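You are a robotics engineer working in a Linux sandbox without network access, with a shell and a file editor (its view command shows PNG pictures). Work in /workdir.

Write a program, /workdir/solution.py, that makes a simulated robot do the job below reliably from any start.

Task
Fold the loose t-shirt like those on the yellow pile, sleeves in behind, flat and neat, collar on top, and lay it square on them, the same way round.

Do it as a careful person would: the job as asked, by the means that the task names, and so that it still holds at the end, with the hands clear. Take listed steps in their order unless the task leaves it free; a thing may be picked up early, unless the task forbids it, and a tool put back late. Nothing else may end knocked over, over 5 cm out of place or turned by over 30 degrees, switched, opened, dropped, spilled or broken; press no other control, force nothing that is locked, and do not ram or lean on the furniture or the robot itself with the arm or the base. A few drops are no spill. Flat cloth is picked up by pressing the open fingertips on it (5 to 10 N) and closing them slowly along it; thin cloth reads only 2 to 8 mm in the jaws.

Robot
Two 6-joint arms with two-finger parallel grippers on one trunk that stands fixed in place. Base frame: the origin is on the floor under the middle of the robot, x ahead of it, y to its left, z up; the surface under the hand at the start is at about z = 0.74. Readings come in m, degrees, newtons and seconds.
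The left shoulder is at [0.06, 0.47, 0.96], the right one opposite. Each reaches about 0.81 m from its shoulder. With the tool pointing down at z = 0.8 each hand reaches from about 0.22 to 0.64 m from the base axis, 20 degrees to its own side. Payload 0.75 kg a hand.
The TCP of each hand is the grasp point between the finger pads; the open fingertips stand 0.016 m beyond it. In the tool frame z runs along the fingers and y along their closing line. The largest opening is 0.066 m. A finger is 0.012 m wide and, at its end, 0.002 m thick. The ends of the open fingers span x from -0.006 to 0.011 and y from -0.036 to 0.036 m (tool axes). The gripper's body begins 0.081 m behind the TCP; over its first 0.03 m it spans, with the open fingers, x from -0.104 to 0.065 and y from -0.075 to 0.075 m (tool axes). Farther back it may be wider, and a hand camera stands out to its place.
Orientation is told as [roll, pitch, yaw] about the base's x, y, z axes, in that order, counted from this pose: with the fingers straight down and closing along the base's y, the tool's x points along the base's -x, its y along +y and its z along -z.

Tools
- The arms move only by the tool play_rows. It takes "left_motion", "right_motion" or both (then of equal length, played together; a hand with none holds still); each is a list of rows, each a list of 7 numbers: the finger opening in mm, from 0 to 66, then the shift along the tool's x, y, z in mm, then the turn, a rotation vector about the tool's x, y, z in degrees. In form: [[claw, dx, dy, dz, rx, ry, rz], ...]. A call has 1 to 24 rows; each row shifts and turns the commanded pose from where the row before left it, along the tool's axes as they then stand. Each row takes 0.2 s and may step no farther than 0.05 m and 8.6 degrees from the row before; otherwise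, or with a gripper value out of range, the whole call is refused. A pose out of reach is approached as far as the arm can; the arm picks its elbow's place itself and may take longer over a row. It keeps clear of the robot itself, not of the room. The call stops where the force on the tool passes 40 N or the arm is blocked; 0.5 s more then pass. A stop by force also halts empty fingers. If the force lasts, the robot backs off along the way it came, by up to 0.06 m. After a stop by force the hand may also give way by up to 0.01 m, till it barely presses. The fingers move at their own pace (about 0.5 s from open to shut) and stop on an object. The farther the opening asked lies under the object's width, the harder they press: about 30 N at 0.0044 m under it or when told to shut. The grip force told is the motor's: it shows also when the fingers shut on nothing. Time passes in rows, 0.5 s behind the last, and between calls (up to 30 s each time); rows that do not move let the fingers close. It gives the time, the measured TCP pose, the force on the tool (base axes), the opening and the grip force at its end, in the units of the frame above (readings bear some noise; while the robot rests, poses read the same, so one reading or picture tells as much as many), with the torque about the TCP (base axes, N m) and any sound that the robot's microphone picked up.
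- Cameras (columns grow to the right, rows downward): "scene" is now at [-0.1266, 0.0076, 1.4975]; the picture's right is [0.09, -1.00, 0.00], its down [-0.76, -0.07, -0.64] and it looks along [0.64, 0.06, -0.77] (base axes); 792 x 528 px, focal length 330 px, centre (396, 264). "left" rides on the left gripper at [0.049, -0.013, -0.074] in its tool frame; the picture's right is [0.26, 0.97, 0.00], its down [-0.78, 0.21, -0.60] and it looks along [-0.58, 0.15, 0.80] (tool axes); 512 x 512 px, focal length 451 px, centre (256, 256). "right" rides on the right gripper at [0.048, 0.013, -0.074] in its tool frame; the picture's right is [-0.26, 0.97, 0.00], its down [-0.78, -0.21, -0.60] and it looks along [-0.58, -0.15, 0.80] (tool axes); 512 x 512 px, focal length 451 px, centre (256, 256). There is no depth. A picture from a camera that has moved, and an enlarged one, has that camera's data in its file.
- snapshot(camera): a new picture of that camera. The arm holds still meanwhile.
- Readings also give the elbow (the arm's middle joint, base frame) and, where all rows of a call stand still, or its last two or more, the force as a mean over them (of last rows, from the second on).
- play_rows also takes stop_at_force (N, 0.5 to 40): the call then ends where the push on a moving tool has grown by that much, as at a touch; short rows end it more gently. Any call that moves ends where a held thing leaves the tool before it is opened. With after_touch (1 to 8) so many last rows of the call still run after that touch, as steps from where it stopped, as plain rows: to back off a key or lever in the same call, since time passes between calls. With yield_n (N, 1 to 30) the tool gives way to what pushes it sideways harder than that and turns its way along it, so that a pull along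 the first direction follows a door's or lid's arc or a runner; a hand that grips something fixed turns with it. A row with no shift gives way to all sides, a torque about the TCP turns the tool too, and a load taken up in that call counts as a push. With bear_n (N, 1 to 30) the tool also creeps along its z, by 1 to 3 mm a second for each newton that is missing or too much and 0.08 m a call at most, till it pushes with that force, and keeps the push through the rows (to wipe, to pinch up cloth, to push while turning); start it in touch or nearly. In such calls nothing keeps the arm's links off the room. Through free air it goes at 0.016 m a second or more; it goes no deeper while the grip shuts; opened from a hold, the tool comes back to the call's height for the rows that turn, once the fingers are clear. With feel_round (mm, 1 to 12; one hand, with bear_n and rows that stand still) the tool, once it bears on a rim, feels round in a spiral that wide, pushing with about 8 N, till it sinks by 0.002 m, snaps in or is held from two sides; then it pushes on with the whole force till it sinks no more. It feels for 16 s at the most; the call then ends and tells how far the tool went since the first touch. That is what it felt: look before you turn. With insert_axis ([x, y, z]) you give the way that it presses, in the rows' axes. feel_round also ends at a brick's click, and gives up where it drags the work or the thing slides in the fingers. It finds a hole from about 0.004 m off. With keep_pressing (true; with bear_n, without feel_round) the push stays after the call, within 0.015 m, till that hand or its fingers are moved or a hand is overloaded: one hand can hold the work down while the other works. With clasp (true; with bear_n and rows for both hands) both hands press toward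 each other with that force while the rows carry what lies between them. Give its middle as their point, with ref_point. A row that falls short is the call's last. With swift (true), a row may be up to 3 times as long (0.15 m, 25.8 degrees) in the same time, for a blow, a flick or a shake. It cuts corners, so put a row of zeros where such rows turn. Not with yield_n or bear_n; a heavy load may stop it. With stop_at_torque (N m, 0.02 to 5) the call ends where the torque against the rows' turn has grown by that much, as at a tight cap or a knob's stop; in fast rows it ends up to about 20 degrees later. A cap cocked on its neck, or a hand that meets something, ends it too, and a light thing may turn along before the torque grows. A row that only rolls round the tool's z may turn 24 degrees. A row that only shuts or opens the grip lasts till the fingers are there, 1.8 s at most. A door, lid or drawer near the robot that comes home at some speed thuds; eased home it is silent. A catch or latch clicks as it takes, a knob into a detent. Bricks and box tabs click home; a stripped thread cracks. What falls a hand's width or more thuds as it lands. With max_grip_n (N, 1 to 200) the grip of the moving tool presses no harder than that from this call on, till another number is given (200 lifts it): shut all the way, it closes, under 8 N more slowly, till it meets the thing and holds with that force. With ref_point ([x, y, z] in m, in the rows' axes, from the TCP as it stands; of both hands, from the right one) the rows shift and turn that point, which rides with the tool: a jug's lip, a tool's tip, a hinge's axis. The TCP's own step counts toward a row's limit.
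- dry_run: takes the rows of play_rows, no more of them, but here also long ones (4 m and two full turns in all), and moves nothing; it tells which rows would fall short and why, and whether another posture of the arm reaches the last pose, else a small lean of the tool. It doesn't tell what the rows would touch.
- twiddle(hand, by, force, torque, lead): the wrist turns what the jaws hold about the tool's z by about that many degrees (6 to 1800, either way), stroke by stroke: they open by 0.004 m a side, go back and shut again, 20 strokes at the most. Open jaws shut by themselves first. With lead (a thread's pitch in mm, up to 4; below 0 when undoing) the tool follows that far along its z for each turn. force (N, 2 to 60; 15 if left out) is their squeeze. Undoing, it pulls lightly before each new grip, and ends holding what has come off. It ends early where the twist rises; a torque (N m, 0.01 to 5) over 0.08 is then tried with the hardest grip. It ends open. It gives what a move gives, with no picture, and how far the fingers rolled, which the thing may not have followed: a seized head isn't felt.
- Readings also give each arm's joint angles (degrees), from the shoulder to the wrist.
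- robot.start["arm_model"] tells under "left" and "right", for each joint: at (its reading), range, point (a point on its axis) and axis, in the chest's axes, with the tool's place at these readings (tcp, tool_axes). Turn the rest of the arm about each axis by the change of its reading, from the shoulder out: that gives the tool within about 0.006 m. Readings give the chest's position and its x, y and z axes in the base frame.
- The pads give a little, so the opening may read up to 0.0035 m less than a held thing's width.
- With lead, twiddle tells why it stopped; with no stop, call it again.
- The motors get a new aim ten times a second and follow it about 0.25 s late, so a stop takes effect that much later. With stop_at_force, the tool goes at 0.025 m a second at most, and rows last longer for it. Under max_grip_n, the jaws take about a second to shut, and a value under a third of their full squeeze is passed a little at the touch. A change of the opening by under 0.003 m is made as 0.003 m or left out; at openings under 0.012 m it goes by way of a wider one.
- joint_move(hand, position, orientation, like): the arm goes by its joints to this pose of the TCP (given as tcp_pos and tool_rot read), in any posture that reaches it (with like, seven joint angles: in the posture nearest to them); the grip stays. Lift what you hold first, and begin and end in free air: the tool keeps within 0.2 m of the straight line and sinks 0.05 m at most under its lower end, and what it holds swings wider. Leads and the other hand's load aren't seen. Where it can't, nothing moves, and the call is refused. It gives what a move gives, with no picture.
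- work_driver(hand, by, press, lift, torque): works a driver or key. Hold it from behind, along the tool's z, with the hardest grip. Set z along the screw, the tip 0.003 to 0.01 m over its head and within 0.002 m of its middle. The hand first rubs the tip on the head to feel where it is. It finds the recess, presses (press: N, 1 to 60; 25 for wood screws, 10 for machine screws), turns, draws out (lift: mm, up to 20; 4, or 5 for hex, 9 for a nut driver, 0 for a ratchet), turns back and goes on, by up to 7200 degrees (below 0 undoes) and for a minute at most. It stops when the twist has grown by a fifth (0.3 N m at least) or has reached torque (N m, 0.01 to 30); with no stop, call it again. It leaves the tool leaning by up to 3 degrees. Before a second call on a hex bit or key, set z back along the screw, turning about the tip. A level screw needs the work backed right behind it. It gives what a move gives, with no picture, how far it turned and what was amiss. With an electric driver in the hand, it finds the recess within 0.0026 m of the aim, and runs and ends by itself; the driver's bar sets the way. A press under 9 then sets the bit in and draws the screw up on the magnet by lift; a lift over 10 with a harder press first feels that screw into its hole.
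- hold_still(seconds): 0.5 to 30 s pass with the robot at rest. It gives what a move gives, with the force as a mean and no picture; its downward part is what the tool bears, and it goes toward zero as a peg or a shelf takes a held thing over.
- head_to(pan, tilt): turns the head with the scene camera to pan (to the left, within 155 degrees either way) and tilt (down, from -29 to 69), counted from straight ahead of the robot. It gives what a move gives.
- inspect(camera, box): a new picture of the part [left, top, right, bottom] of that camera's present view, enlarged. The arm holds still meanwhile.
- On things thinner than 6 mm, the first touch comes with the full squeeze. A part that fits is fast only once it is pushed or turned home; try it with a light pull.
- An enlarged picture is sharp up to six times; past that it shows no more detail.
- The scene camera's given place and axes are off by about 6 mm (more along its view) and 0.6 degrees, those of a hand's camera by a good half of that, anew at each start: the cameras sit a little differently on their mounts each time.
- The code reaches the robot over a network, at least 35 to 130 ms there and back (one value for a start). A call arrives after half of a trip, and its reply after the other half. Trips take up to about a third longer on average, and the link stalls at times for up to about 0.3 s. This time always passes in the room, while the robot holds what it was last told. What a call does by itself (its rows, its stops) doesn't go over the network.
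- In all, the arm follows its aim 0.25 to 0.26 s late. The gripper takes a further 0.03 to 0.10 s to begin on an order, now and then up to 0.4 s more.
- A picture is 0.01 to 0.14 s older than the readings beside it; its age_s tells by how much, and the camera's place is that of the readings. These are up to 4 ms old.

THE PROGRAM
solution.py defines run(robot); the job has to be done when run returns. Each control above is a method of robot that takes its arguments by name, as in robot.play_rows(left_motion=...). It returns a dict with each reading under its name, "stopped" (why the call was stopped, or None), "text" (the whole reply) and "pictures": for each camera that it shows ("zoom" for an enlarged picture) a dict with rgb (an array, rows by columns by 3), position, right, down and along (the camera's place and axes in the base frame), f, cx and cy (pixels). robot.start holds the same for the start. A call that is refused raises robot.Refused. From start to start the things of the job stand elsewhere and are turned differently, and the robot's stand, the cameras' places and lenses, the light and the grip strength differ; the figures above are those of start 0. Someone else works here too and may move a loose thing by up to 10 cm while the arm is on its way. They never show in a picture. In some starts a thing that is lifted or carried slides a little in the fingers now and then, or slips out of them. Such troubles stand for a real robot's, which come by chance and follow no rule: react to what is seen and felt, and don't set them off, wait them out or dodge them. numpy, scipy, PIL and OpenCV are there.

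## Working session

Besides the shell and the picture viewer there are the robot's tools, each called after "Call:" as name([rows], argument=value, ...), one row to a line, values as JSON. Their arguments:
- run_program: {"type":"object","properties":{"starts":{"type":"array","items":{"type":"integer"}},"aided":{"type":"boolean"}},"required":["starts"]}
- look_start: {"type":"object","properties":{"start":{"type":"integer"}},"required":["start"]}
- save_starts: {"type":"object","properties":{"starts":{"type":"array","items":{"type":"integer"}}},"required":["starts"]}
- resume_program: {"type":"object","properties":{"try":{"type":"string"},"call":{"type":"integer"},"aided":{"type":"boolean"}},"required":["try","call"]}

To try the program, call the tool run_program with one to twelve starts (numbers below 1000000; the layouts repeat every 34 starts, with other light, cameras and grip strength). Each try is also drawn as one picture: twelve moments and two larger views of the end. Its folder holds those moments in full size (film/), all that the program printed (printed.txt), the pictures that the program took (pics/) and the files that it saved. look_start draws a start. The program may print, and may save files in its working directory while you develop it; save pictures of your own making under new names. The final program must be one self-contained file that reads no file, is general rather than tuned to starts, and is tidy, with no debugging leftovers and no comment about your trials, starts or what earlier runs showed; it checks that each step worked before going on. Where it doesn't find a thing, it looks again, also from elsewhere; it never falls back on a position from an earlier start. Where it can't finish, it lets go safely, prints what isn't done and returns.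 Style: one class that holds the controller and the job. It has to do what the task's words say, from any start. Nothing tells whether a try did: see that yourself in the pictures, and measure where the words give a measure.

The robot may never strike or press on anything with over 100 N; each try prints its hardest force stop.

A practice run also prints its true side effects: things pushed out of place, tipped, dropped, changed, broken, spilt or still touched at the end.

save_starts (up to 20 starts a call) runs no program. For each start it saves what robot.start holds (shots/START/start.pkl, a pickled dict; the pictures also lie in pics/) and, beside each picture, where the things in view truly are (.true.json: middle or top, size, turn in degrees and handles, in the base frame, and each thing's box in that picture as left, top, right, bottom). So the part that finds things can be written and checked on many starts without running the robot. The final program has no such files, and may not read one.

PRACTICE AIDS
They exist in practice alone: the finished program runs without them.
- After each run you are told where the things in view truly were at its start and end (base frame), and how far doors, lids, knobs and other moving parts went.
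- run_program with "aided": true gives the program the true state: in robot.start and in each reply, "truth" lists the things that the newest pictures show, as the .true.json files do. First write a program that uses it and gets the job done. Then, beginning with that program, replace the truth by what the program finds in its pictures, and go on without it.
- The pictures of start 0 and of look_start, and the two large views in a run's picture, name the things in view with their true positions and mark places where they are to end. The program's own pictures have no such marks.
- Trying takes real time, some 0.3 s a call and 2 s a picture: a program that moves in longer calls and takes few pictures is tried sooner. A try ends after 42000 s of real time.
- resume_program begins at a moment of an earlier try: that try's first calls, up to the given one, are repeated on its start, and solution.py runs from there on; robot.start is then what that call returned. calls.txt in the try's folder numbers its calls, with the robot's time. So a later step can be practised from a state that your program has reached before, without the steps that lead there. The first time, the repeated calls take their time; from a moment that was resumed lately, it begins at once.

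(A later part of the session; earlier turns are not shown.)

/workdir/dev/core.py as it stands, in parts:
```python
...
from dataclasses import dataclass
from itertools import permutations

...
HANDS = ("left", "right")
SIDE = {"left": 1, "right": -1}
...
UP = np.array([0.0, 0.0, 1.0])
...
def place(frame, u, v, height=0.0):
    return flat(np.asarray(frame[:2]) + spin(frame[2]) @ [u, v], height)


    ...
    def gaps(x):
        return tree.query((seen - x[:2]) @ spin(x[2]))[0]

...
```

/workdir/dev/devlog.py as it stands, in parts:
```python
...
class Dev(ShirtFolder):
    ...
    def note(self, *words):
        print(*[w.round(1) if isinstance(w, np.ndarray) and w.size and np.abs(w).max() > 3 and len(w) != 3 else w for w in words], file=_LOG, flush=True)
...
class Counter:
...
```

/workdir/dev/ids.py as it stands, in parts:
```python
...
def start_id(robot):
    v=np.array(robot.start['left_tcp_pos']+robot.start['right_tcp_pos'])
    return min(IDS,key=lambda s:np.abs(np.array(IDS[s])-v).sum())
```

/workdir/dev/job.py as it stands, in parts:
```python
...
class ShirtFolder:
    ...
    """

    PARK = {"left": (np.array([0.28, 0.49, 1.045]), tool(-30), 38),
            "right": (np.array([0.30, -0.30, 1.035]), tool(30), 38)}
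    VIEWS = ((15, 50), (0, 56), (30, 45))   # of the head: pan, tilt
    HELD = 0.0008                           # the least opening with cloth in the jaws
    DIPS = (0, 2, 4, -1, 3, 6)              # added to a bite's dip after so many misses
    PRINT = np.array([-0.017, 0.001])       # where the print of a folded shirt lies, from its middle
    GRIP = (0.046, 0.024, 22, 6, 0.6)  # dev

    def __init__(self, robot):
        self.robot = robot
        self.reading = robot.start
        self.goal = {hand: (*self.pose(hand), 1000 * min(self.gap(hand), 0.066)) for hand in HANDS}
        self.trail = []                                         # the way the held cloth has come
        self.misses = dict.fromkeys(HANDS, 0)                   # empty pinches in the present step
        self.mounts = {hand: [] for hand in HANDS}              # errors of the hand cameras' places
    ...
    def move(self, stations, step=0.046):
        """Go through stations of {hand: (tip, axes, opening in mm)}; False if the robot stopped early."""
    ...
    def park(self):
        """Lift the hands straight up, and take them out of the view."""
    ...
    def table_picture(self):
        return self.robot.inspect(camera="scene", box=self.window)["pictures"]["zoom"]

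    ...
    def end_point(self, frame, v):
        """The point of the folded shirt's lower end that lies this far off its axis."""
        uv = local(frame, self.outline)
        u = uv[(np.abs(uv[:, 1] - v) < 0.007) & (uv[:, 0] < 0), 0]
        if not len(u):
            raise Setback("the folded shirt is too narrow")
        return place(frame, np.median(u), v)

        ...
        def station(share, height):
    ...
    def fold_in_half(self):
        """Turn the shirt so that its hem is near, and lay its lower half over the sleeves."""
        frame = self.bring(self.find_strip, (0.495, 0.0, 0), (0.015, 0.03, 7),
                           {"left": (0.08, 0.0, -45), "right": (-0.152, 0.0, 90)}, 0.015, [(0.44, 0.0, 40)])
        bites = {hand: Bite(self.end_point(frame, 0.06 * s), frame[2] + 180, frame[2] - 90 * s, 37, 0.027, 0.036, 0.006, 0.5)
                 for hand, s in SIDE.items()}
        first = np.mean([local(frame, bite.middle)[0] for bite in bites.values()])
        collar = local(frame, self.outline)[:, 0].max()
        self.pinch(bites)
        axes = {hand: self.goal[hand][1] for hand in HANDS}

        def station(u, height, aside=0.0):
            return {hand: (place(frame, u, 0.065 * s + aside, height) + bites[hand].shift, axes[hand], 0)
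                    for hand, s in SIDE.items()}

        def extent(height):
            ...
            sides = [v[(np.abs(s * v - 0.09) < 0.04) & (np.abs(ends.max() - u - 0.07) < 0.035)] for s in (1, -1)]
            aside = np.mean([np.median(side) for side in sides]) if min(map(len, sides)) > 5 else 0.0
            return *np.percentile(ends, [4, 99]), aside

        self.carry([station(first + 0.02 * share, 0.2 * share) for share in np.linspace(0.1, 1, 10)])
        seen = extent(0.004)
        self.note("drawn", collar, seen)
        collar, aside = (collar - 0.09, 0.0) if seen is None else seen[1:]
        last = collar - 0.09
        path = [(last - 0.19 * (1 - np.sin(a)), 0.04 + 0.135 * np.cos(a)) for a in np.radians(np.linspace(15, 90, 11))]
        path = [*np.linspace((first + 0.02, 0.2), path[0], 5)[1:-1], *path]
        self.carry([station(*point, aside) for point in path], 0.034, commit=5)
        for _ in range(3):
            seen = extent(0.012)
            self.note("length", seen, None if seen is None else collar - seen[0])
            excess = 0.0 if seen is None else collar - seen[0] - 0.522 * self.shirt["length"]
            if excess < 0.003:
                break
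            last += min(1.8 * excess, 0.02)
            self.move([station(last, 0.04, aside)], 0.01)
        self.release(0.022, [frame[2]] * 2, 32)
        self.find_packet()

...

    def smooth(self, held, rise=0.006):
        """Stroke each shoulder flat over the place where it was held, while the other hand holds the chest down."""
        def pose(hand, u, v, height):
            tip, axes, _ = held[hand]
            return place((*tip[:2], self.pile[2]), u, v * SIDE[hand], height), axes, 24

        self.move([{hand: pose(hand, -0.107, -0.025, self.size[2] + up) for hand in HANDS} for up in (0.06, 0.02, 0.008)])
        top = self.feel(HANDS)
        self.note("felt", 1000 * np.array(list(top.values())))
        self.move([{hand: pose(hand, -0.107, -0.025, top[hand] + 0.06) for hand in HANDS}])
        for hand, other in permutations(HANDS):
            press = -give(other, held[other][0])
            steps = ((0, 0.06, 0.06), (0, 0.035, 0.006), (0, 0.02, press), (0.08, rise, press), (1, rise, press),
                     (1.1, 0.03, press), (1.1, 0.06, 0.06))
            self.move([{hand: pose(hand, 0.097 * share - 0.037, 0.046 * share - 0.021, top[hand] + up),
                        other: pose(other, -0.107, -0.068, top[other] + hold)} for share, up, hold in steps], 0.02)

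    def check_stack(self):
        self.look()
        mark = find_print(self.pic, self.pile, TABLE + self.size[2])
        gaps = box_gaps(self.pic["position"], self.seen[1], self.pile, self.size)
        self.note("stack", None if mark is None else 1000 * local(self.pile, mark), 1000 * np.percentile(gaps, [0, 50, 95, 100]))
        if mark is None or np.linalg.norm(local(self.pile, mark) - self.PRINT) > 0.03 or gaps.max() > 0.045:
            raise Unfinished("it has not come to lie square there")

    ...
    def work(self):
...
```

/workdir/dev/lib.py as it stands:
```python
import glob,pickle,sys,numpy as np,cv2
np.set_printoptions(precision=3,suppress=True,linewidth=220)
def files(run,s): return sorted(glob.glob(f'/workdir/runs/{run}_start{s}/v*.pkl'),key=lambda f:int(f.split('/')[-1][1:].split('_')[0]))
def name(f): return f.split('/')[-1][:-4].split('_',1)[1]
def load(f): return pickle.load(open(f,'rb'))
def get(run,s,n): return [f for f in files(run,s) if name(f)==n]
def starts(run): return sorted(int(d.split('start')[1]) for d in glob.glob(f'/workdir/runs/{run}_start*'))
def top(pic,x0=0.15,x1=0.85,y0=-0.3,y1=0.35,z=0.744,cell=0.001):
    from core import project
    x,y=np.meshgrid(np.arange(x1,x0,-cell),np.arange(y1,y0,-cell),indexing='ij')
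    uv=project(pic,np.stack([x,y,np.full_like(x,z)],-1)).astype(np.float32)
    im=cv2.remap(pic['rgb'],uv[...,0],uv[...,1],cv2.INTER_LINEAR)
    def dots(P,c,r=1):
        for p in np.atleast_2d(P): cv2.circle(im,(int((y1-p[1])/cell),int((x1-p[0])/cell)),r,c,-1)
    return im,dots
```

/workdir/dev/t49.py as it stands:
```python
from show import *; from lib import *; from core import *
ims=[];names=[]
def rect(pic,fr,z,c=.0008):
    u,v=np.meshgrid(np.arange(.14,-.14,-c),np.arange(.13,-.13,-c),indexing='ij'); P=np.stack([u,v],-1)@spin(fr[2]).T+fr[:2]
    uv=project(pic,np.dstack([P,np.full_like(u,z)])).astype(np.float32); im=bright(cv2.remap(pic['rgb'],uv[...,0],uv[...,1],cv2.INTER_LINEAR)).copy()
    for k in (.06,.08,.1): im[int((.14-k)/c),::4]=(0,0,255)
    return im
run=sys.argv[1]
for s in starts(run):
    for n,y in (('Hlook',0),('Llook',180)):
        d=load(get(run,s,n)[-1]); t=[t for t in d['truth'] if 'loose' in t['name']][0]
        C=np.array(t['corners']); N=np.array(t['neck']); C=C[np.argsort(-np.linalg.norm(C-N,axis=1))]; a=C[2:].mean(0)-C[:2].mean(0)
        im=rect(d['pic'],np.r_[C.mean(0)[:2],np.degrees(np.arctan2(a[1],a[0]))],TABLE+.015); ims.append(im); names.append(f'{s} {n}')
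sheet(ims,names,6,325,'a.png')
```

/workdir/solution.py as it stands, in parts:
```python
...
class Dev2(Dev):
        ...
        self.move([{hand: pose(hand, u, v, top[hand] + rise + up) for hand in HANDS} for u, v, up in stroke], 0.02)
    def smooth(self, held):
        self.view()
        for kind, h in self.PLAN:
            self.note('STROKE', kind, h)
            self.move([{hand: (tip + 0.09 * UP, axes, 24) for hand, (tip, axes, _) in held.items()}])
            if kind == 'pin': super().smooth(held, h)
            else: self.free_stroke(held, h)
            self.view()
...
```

```bash
cd /workdir/dev; python3 t49.py 018; python3 t35.py 018 | sed 's/\. */ /g; s/  */ /g'
```

```text
0 | pre neck 222 end [214 213 ] hem [186 190 ] w 182 | hang [160 158 ] | last neck 154 end [156 152 ] hem [167 161 ] w 189 tips 146 h [34 35 ] | end neck 201 end [201 198 ] hem [190 183 ] w 186
3 | pre neck 223 end [214 215 ] hem [189 190 ] w 179 | hang [153 109 ] | last neck 153 end [148 163 ] hem [164 167 ] w 182 tips 134 h [33 36 ] | end neck 198 end [197 198 ] hem [189 188 ] w 172
4 | pre neck 222 end [217 216 ] hem [196 190 ] w 171 | hang [163 146 ] | last neck 168 end [159 172 ] hem [171 171 ] w 195 tips 129 h [35 36 ] | end neck 200 end [203 203 ] hem [195 196 ] w 185
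5 | pre neck 212 end [203 205 ] hem [185 196 ] w 182 | hang [105 139 ] | last neck 123 end [139 137 ] hem [131 130 ] w 184 tips 141 h [36 38 ] | end neck 182 end [205 209 ] hem [190 201 ] w 175
6 | pre neck 225 end [215 216 ] hem [185 181 ] w 180 | hang [152 150 ] | last neck 164 end [154 168 ] hem [179 173 ] w 185 tips 138 h [36 36 ] | end neck 207 end [200 199 ] hem [202 187 ] w 181
8 | pre neck 221 end [210 213 ] hem [189 184 ] w 188 | hang [146 112 ] | last neck 115 end [148 151 ] hem [148 157 ] w 177 tips 141 h [37 31 ] | end neck 189 end [189 192 ] hem [182 182 ] w 189
9 | pre neck 220 end [210 215 ] hem [182 175 ] w 181 | hang [150 141 ] | last neck 146 end [135 155 ] hem [148 155 ] w 187 tips 138 h [37 37 ] | end neck 190 end [183 186 ] hem [176 164 ] w 176
10 | pre neck 218 end [210 210 ] hem [195 183 ] w 179 | hang [153 152 ] | last neck 150 end [156 150 ] hem [161 162 ] w 181 tips 135 h [32 29 ] | end neck 199 end [200 197 ] hem [192 178 ] w 166
11 | pre neck 211 end [199 206 ] hem [173 176 ] w 182 | hang [150 135 ] | last neck 158 end [178 194 ] hem [177 75 ] w 148 tips 151 h [34 37 ] | end neck 187 end [171 183 ] hem [177 64 ] w 192
13 | pre neck 222 end [213 214 ] hem [189 188 ] w 182 | hang [159 169 ] | last neck 167 end [157 172 ] hem [170 174 ] w 185 tips 123 h [35 32 ] | end neck 199 end [199 198 ] hem [191 196 ] w 187
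15 | pre neck 221 end [214 217 ] hem [181 182 ] w 173 | hang [162 135 ] | last neck 177 end [159 190 ] hem [172 180 ] w 165 tips 134 h [36 35 ] | end neck 205 end [199 197 ] hem [193 191 ] w 178
16 | pre neck 225 end [214 215 ] hem [191 181 ] w 187 | hang [165 133 ] | last neck 173 end [137 189 ] hem [164 60 ] w 177 tips 142 h [38 31 ] | end neck 196 end [174 198 ] hem [180 66 ] w 205
```

View /workdir/view/a.png

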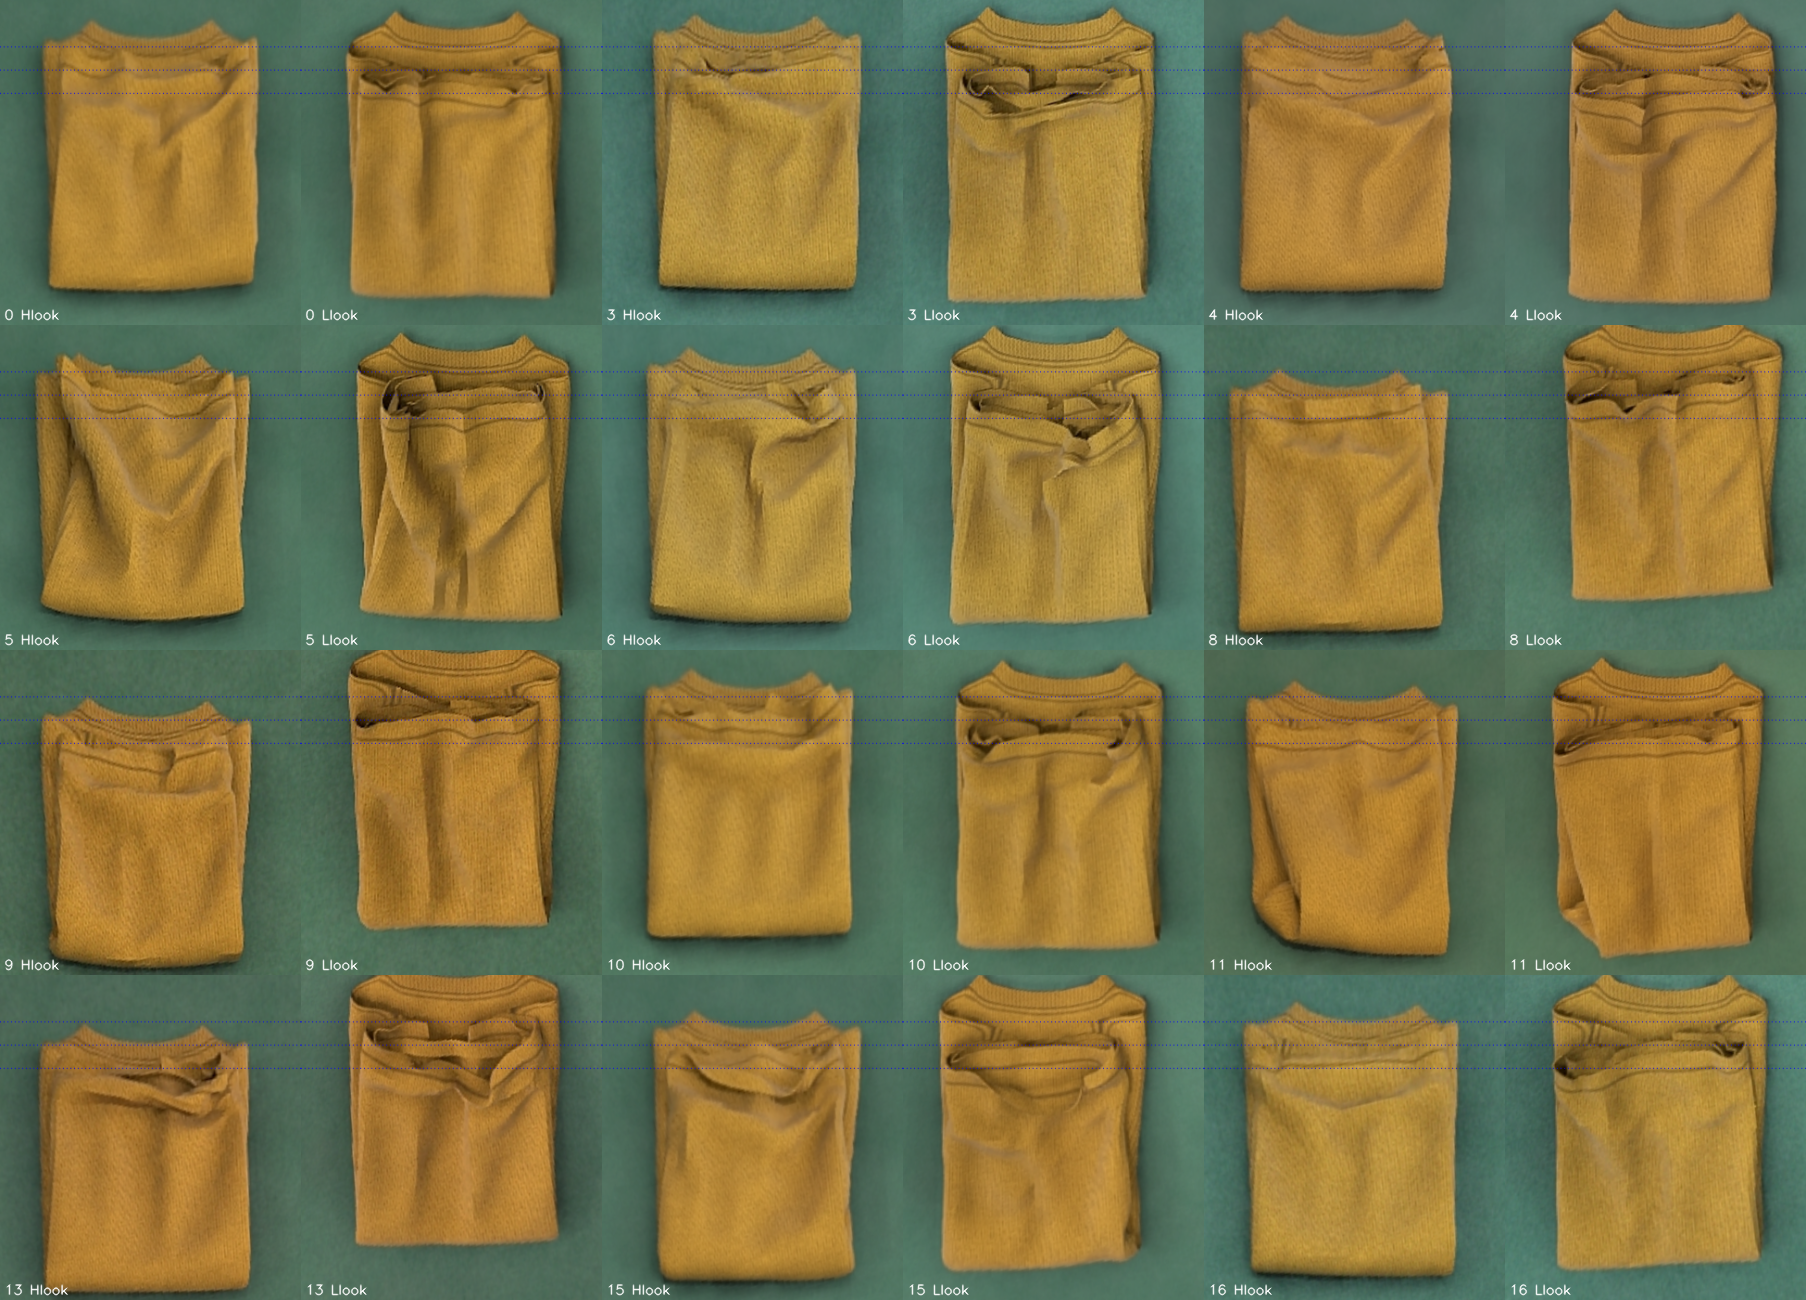

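```bash
cd /workdir/dev; python3 rows.py 018 330 11,16,0,9 Labove_right:-1 Lpressed_right:-1 Lpinched_right:-1 Llifted_right:-1 Lheld:0@0.40,-0.125,0.8,0.17 Lhang:0@0.36,-0.125,0.9,0.2
```

```text
(no output)
```

View /workdir/view/a.png

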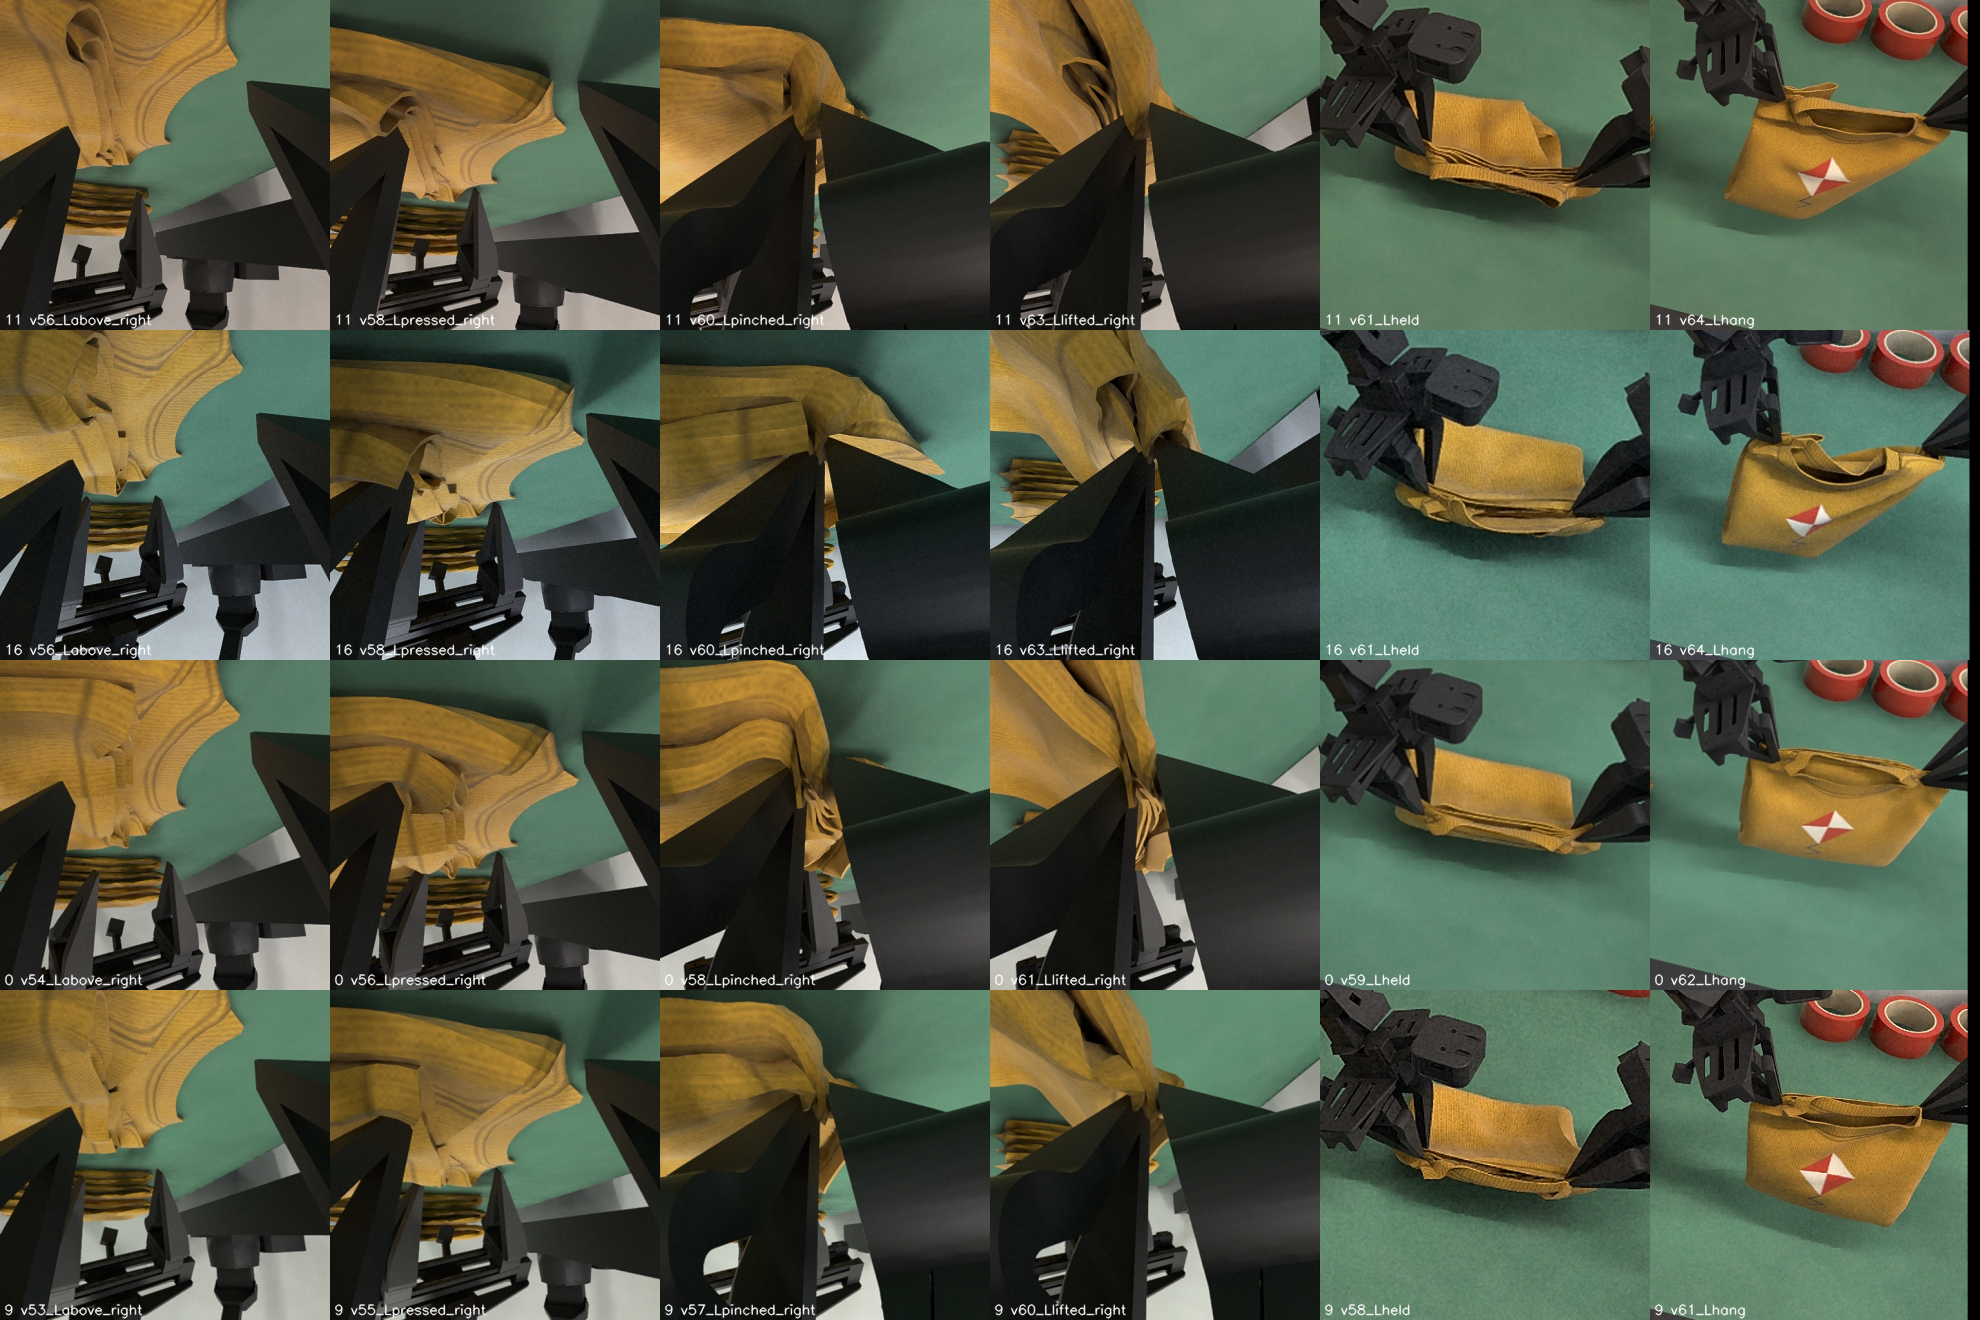

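```bash
cd /workdir/dev; cp job.py job18.py; cp core.py core18.py; python3 - <<'E'
s=open('job.py').read()
def rep(a,b):
    global s
    assert s.count(a)==1,a
    s=s.replace(a,b)
rep('''self.end_point(frame, 0.06 * s)''','''self.end_point(frame, 0.062 * s)''')
rep('''        def station(u, height, aside=0.0):
            return {hand: (place(frame, u, 0.065 * s + aside, height) + bites[hand].shift, axes[hand], 0)
                    for hand, s in SIDE.items()}
''','''        def station(u, height, aside=0.0, skew=0.0):
            return {hand: (place(frame, u + skew * s, 0.068 * s + aside, height) + bites[hand].shift, axes[hand], 0)
                    for hand, s in SIDE.items()}
''')
rep('''        last = collar - 0.09
''','''        last, skew = collar - 0.087, 0.005
''')
rep('''station(*point, aside) for point in path], 0.034''','''station(*point, aside, skew) for point in path], 0.034''')
rep('''station(last, 0.04, aside)]''','''station(last, 0.04, aside, skew)]''')
rep('''GRIP = (0.046, 0.024, 22, 6, 0.6)  # dev''','''GRIP = (0.05, 0.024, 22, 6, 0.75)  # dev''')
rep('''def smooth(self, held, rise=0.006):''','''def smooth(self, held, rise=0.005):''')
rep('''self.PRINT) > 0.03 or gaps.max() > 0.045''','''self.PRINT) > 0.025 or gaps.max() > 0.032''')
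open('job.py','w').write(s)
E
cat ids.py | head -30; cat fake3.py | head -80
```

```text
IDS={0: [0.304, 0.182, 1.07, 0.277, -0.087, 1.05], 1: [0.323, 0.146, 1.042, 0.33, -0.13, 1.038], 2: [0.321, 0.151, 1.048, 0.33, -0.129, 1.038], 3: [0.324, 0.144, 1.016, 0.282, -0.064, 1.032], 4: [0.359, 0.214, 0.993, 0.281, -0.072, 1.066], 5: [0.325, 0.142, 1.059, 0.337, -0.109, 0.993], 6: [0.374, 0.188, 1.009, 0.335, -0.114, 0.99], 7: [0.352, 0.225, 0.981, 0.398, -0.127, 0.968], 8: [0.345, 0.237, 1.027, 0.399, -0.125, 0.968], 9: [0.322, 0.148, 1.044, 0.273, -0.098, 1.063], 10: [0.361, 0.211, 1.028, 0.335, -0.116, 1.044], 11: [0.32, 0.152, 1.046, 0.338, -0.108, 1.026], 12: [0.322, 0.146, 1.027, 0.343, -0.087, 0.995], 13: [0.366, 0.202, 0.98, 0.343, -0.086, 0.996], 14: [0.368, 0.199, 0.977, 0.283, -0.06, 1.032], 15: [0.425, 0.259, 1.013, 0.281, -0.068, 1.045], 16: [0.371, 0.194, 1.028, 0.34, -0.102, 1.031], 17: [0.321, 0.15, 1.015, 0.27, -0.105, 1.061], 18: [0.395, 0.255, 0.988, 0.338, -0.105, 0.997], 19: [0.388, 0.215, 0.999, 0.338, -0.103, 0.979]}
def start_id(robot):
    v=np.array(robot.start['left_tcp_pos']+robot.start['right_tcp_pos'])
    return min(IDS,key=lambda s:np.abs(np.array(IDS[s])-v).sum())
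"""Kinematic check with a drawn world."""
import sys, os, pickle, numpy as np, cv2
from fake import Fake
from ik import ik
os.makedirs('/tmp/fk',exist_ok=True); os.chdir('/tmp/fk')
BODY=np.array([[0,y,z] for y in(-.075,-.04,0,.04,.075) for z in(-.081,-.11)]+[[x,y,z] for x in(-.104,-.06,.065) for y in(-.02,.02) for z in(-.081,-.11)]+[[0,0,z] for z in (0.016,-0.03,-.15,-.2)])
class F2(Fake):
    def play_rows(s,left_motion=None,right_motion=None,**k):
        n=len(left_motion or right_motion); assert n<=24; t=s.t; best=1; plat=1; lean=0
        for i in range(n):
            r=super().play_rows(left_motion and left_motion[i:i+1],right_motion and right_motion[i:i+1],**k); s.n-=1
            B={h:BODY@s.R[h].T+s.p[h] for h in s.p}
            best=min(best,np.linalg.norm(B['left'][:,None]-B['right'][None],axis=2).min())
            for h in s.p:
                q=ik(h,s.p[h],s.R[h])
                if max(abs(q[5]),abs(q[3]))>168 and q[4]>15: print('  joint',s.n,h,s.p[h].round(2),q.round())
            lean=max(lean,*[np.degrees(np.arccos(min(1,-s.R[h][2,2]))) for h in s.R])
            for h in B:
                low=B[h][B[h][:,2]<0.87]
                if len(low): plat=min(plat,low[:,0].min())
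        if lean>55: print('  lean',s.n,round(lean),s.p)
        s.t=t+0.2*n+0.7; s.n+=1; r['time']=s.t
        for h in B:
            uv=local(W_['pile'],B[h]); k=(abs(uv[:,0])<.105)&(abs(uv[:,1])<.088)&(B[h][:,2]<.741+W_['h']+.008); k[-4:-2]=False
            if k.any(): print('  pile',s.n,h,s.p[h])
        if best<0.06: print('  close',s.n,round(best,3),s.p)
        if plat<0.19: print('  platform',s.n,round(plat,3),s.p)
        return r
    def inspect(s,camera,box): return s.rep({'zoom':s.draw()})
CAM=pickle.load(open('/workdir/runs/009_start2/v01_start.pkl','rb'))['pic']
for sid in sys.argv[1:]:
    g={}; exec(compile(open('/workdir/solution.py').read(),'solution','exec'),g)
    J=g['ShirtFolder']; place=g['place']; project=g['project']; local=g['local']; spin=g['spin']; rng=np.random.default_rng(int(sid))
    half=[(0,0),(0,.166),(.263,.166),(.254,.205),(.346,.254),(.404,.155),(.45,.052),(.434,0)]
    K=np.array(half+[(u,-v) for u,v in half[::-1]]); K=np.vstack([np.linspace(a,b,20) for a,b in zip(K,K[1:])])
    W=dict(F=np.array([.2485,.028,5.]),K=K,n=0,pile=np.array(eval(os.environ.get('HOME_POSE','[0.5,0.45,22.]'))),h=.063)
    W_=W
    def draw():
        im=np.zeros((528,792,3),np.uint8); im[:]=(70,130,100)
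        if W['n']<4 and not (W['n']==3 and f.st['left_finger_gap']<.01 and f.p['left'][2]>.8): cv2.fillPoly(im,[(16*project(CAM,[place(W['F'],*p,.003) for p in W['K']+[-.09*(W['n']==2 and f.st['left_finger_gap']<.01 and f.p['left'][2]>.77 and f.p['left'][1]<.2),0]])).astype(np.int32)],(200,150,40),shift=4)
        P=project(CAM,[place(W['pile'],u*.094,v*.085,z) for u in(-1,1) for v in(-1,1) for z in(0,W['h'])])
        cv2.fillPoly(im,[cv2.convexHull((16*P).astype(np.int32))],(200,150,40),shift=4)
        return dict(CAM,rgb=im)
    slide,release=J.slide,J.release
    def slide2(s,frame,goal,*a):
        slide(s,frame,goal,*a); uv=local(frame,W['F']); e=rng.normal(size=3)*[.006,.01,3]
        W['F']=np.r_[place(goal+e,*uv)[:2],W['F'][2]+goal[2]+e[2]-frame[2]]
    def release2(s,*a):
        release(s,*a); W['n']+=1; K=W['K']=W['K'].copy()
        if W['n']==1: K[:,1]=np.minimum(K[:,1],.094)
        if W['n']==2: K[:,1]=np.maximum(K[:,1],-.094)
        if W['n']==3: K[:,0]=np.maximum(K[:,0],.22)-.09
        if W['n']==4: W['h']=.085
    dp,pp=J.draw_pile,J.push_pile
    def dp2(s,goal): dp(s,goal); W['pile']=goal+rng.normal(size=3)*[.004,.004,2]; print('  drawn',W['pile'])
    def pp2(s,hand,*a):
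        r=pp(s,hand,*a); W['pile']=r+rng.normal(size=3)*[.005,.005,2]; print('  push',hand,np.round(a[:2],2),W['pile']); return r
    J.draw_pile,J.push_pile=dp2,pp2
    J.slide,J.release=slide2,release2; J.aim=lambda *a,**k:None
    f=F2(int(sid)); f.draw=draw; g['run'](f); print(sid,'time',round(f.t,1),'calls',f.n,W['pile'])
    log=open('log.txt').read() if 'Dev' in g else ''
    if 'Traceback' in log: print(log[log.index('Traceback'):])
    print(*[l for l in log.split('\n') if 'SETBACK' in l])
```

```bash
cd /workdir/dev; python3 t43.py 018 | sed 's/\. */ /g; s/  */ /g'; cat t43.py
```

```text
-- start 0 [('pin', 0 008), ('pin', 0 002)]
 [-109 -87 ] [ 91 -85 ] [89 96 ] [-111 90 ] neck [93 1 ] 9 top 38
 [-109 -88 ] [ 91 -86 ] [89 97 ] [-111 89 ] neck [93 -0 ] 9 top 31
 [-109 -88 ] [ 91 -86 ] [89 99 ] [-111 89 ] neck [92 -0 ] 9 top 31
-- start 3 [('free', 0 014), ('pin', 0 006)]
 [-113 -83 ] [ 83 -86 ] [88 78 ] [-112 82 ] neck [ 85 -12 ] 13 top 44
 [-112 -83 ] [ 86 -87 ] [85 84 ] [-111 83 ] neck [87 -8 ] 8 top 40
 [-109 -85 ] [ 89 -85 ] [86 87 ] [-111 80 ] neck [88 -7 ] 7 top 40
-- start 4 [('pin', 0 003), ('pin', -0 002)]
 [-112 -83 ] [ 89 -90 ] [94 99 ] [-106 96 ] neck [89 -0 ] 7 top 37
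 [-112 -83 ] [ 89 -90 ] [94 99 ] [-105 96 ] neck [90 -1 ] 7 top 34
 [-114 -83 ] [ 93 -87 ] [93 99 ] [-106 96 ] neck [89 -2 ] 7 top 32
-- start 5 [('pin', 0 008), ('pin', 0 002)]
 [-112 -79 ] [ 98 -78 ] [94 96 ] [-108 100 ] neck [71 -1 ] 13 top 39
 [-113 -79 ] [ 98 -79 ] [94 96 ] [-109 99 ] neck [70 -3 ] 8 top 33
 [-114 -78 ] [ 97 -78 ] [94 97 ] [-109 100 ] neck [70 -2 ] 9 top 30
-- start 6 [('free', 0 014), ('pin', 0 006)]
 [-114 -81 ] [ 84 -85 ] [87 88 ] [-110 85 ] neck [ 92 -13 ] 8 top 37
 [-115 -82 ] [ 84 -90 ] [87 88 ] [-111 85 ] neck [ 93 -10 ] 6 top 34
 [-116 -82 ] [ 84 -91 ] [88 89 ] [-111 85 ] neck [ 93 -11 ] 5 top 32
-- start 8 [('pin', 0 003), ('pin', -0 002)]
 [-118 -81 ] [ 68 -90 ] [87 87 ] [-115 96 ] neck [80 -6 ] 9 top 43
 [-111 -83 ] [ 80 -91 ] [84 96 ] [-113 92 ] neck [80 -3 ] 4 top 34
 [-102 -81 ] [ 85 -93 ] [84 96 ] [-109 90 ] neck [82 -2 ] 5 top 38
-- start 9 [('pin', 0 008), ('pin', 0 002)]
 [-115 -78 ] [ 74 -74 ] [67 93 ] [-108 85 ] neck [79 8 ] 12 top 43
 [-116 -79 ] [ 75 -77 ] [66 98 ] [-110 85 ] neck [78 7 ] 5 top 37
 [-117 -79 ] [ 75 -77 ] [65 98 ] [-111 84 ] neck [76 5 ] 4 top 36
-- start 10 [('free', 0 014), ('pin', 0 006)]
 [-105 -89 ] [ 81 -89 ] [94 82 ] [-111 87 ] neck [87 5 ] 18 top 39
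 [-103 -89 ] [ 85 -89 ] [96 82 ] [-106 87 ] neck [92 5 ] 15 top 34
 [-101 -90 ] [ 95 -82 ] [95 84 ] [-106 85 ] neck [95 -0 ] 12 top 32
-- start 11 [('pin', 0 003), ('pin', -0 002)]
 [-111 -60 ] [ 58 -105 ] [72 72 ] [-118 78 ] neck [ 72 -11 ] 4 top 51
 [-98 -84 ] [ 56 -109 ] [61 81 ] [-126 80 ] neck [ 69 -10 ] 4 top 45
 [-110 -74 ] [ 54 -110 ] [58 82 ] [-130 79 ] neck [ 67 -10 ] 3 top 42
-- start 13 [('pin', 0 008), ('pin', 0 002)]
 [-113 -76 ] [ 83 -93 ] [95 91 ] [-106 100 ] neck [90 -1 ] 21 top 38
 [-113 -76 ] [ 84 -93 ] [93 95 ] [-104 100 ] neck [91 -3 ] 15 top 34
 [-111 -78 ] [ 86 -93 ] [95 94 ] [-105 98 ] neck [91 -1 ] 14 top 32
-- start 15 [('free', 0 014), ('pin', 0 006)]
 [-116 -73 ] [ 76 -98 ] [95 73 ] [-100 87 ] neck [ 96 -19 ] 10 top 42
 [-115 -73 ] [ 81 -100 ] [96 75 ] [-100 87 ] neck [ 97 -17 ] 6 top 38
 [-115 -73 ] [ 80 -99 ] [99 78 ] [-100 87 ] neck [ 97 -17 ] 6 top 32
-- start 16 [('pin', 0 003), ('pin', -0 002)]
 [-117 -48 ] [ 54 -115 ] [78 63 ] [-111 94 ] neck [ 70 -22 ] 6 top 51
 [-121 -51 ] [ 45 -130 ] [80 64 ] [-111 93 ] neck [ 72 -27 ] 2 top 48
 [-123 -51 ] [ 39 -137 ] [79 64 ] [-111 91 ] neck [ 71 -32 ] 2 top 50
"""shirt in the frame of the pile's top shirt after each stroke"""
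from lib import *; from core import *
np.set_printoptions(precision=0,suppress=True,linewidth=250)
run=sys.argv[1]
def frames(T): return {round((p['centre'][2]-.75)/.021):np.r_[p['centre'][:2],(p['yaw']+45)%90-45] for p in T if p['name']=='folded t-shirt'}
for s in starts(run):
    print('--',open(f'/workdir/runs/{run}_start{s}/log.txt').readline().strip()); fs=files(run,s); P=None
    for f in fs:
        if name(f) in('Llook','Lhang','Slook','Llast'):
            T=load(f)['truth']; F=frames(T)
            if 2 in F: P=F[2]
            if name(f)!='Slook': continue
            t=[t for t in T if 'loose' in t['name']][0]; C=1000*local(P,np.array(t['corners'])); C=C[np.argsort(np.arctan2(C[:,1],C[:,0]))]
            print('  ',*C,'neck',1000*local(P,np.array(t['neck'])),round(1000*(t['neck'][2]-.802)),'top',round(1000*(t['top_z']-.802)))
```

```bash
cd /workdir/dev; python3 - <<'E'
s=open('job.py').read()
def rep(a,b):
    global s
    assert s.count(a)==1,a
    s=s.replace(a,b)
rep('def smooth(self, held, rise=0.005):','def smooth(self, held):')
rep('''        for hand, other in permutations(HANDS):
            press''','''        for rise, (hand, other) in product((0.007, 0.003), permutations(HANDS)):
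            press''')
open('job.py','w').write(s)
c=open('core.py').read().replace('from itertools import permutations','from itertools import permutations, product'); open('core.py','w').write(c)
E
cat > e18.py <<'E'
class Dev2(Dev):
    def smooth(self, held):
        self.stage='S'; self.park(); self.table_picture('look')
        self.move([{hand: (tip + 0.09 * UP, axes, 24) for hand, (tip, axes, _) in held.items()}])
        super().smooth(held)
def run(robot):
    sid = start_id(robot); job = Dev2(Counter(robot))
    job.GRIP = (0.05, 0.024, 22, 6, 0.68 if sid in (1, 7, 14, 18, 11, 13) else 0.85)
    job.note('start', sid, job.GRIP)
    try: job.work()
    except Exception: job.note(traceback.format_exc())
E
cat core.py job.py devlog.py ids.py e18.py > ../solution.py; python3 fake3.py 3 0 2>&1 | uniq | grep -v "table\|platform 5\|platform 6\|push" | tail -30
```

```text
  drawn [  0.399   0.182 -14.11 ]
  close 138 0.049 {'left': array([0.545, 0.275, 0.827]), 'right': array([0.351, 0.179, 0.827])}
  close 139 0.043 {'left': array([0.35 , 0.222, 0.776]), 'right': array([0.499, 0.041, 0.805])}
  pile 141 right [0.35  0.178 0.772]
  close 141 0.038 {'left': array([0.545, 0.275, 0.805]), 'right': array([0.35 , 0.178, 0.772])}
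  close 143 0.043 {'left': array([0.35 , 0.222, 0.776]), 'right': array([0.499, 0.041, 0.805])}
Not done: the shirt is not folded and on its pile, as it has not come to lie square there.
3 time 239.9 calls 164 [ 0.511  0.453 23.32 ]

  drawn [  0.397   0.175 -12.633]
  close 144 0.05 {'left': array([0.541, 0.272, 0.827]), 'right': array([0.349, 0.171, 0.827])}
  close 145 0.043 {'left': array([0.347, 0.215, 0.776]), 'right': array([0.5  , 0.037, 0.805])}
  pile 147 right [0.349 0.171 0.773]
  close 147 0.039 {'left': array([0.541, 0.272, 0.805]), 'right': array([0.349, 0.171, 0.773])}
  close 149 0.043 {'left': array([0.347, 0.215, 0.776]), 'right': array([0.5  , 0.037, 0.805])}
Not done: the shirt is not folded and on its pile, as it has not come to lie square there.
0 time 248.0 calls 170 [ 0.508  0.451 23.832]
```

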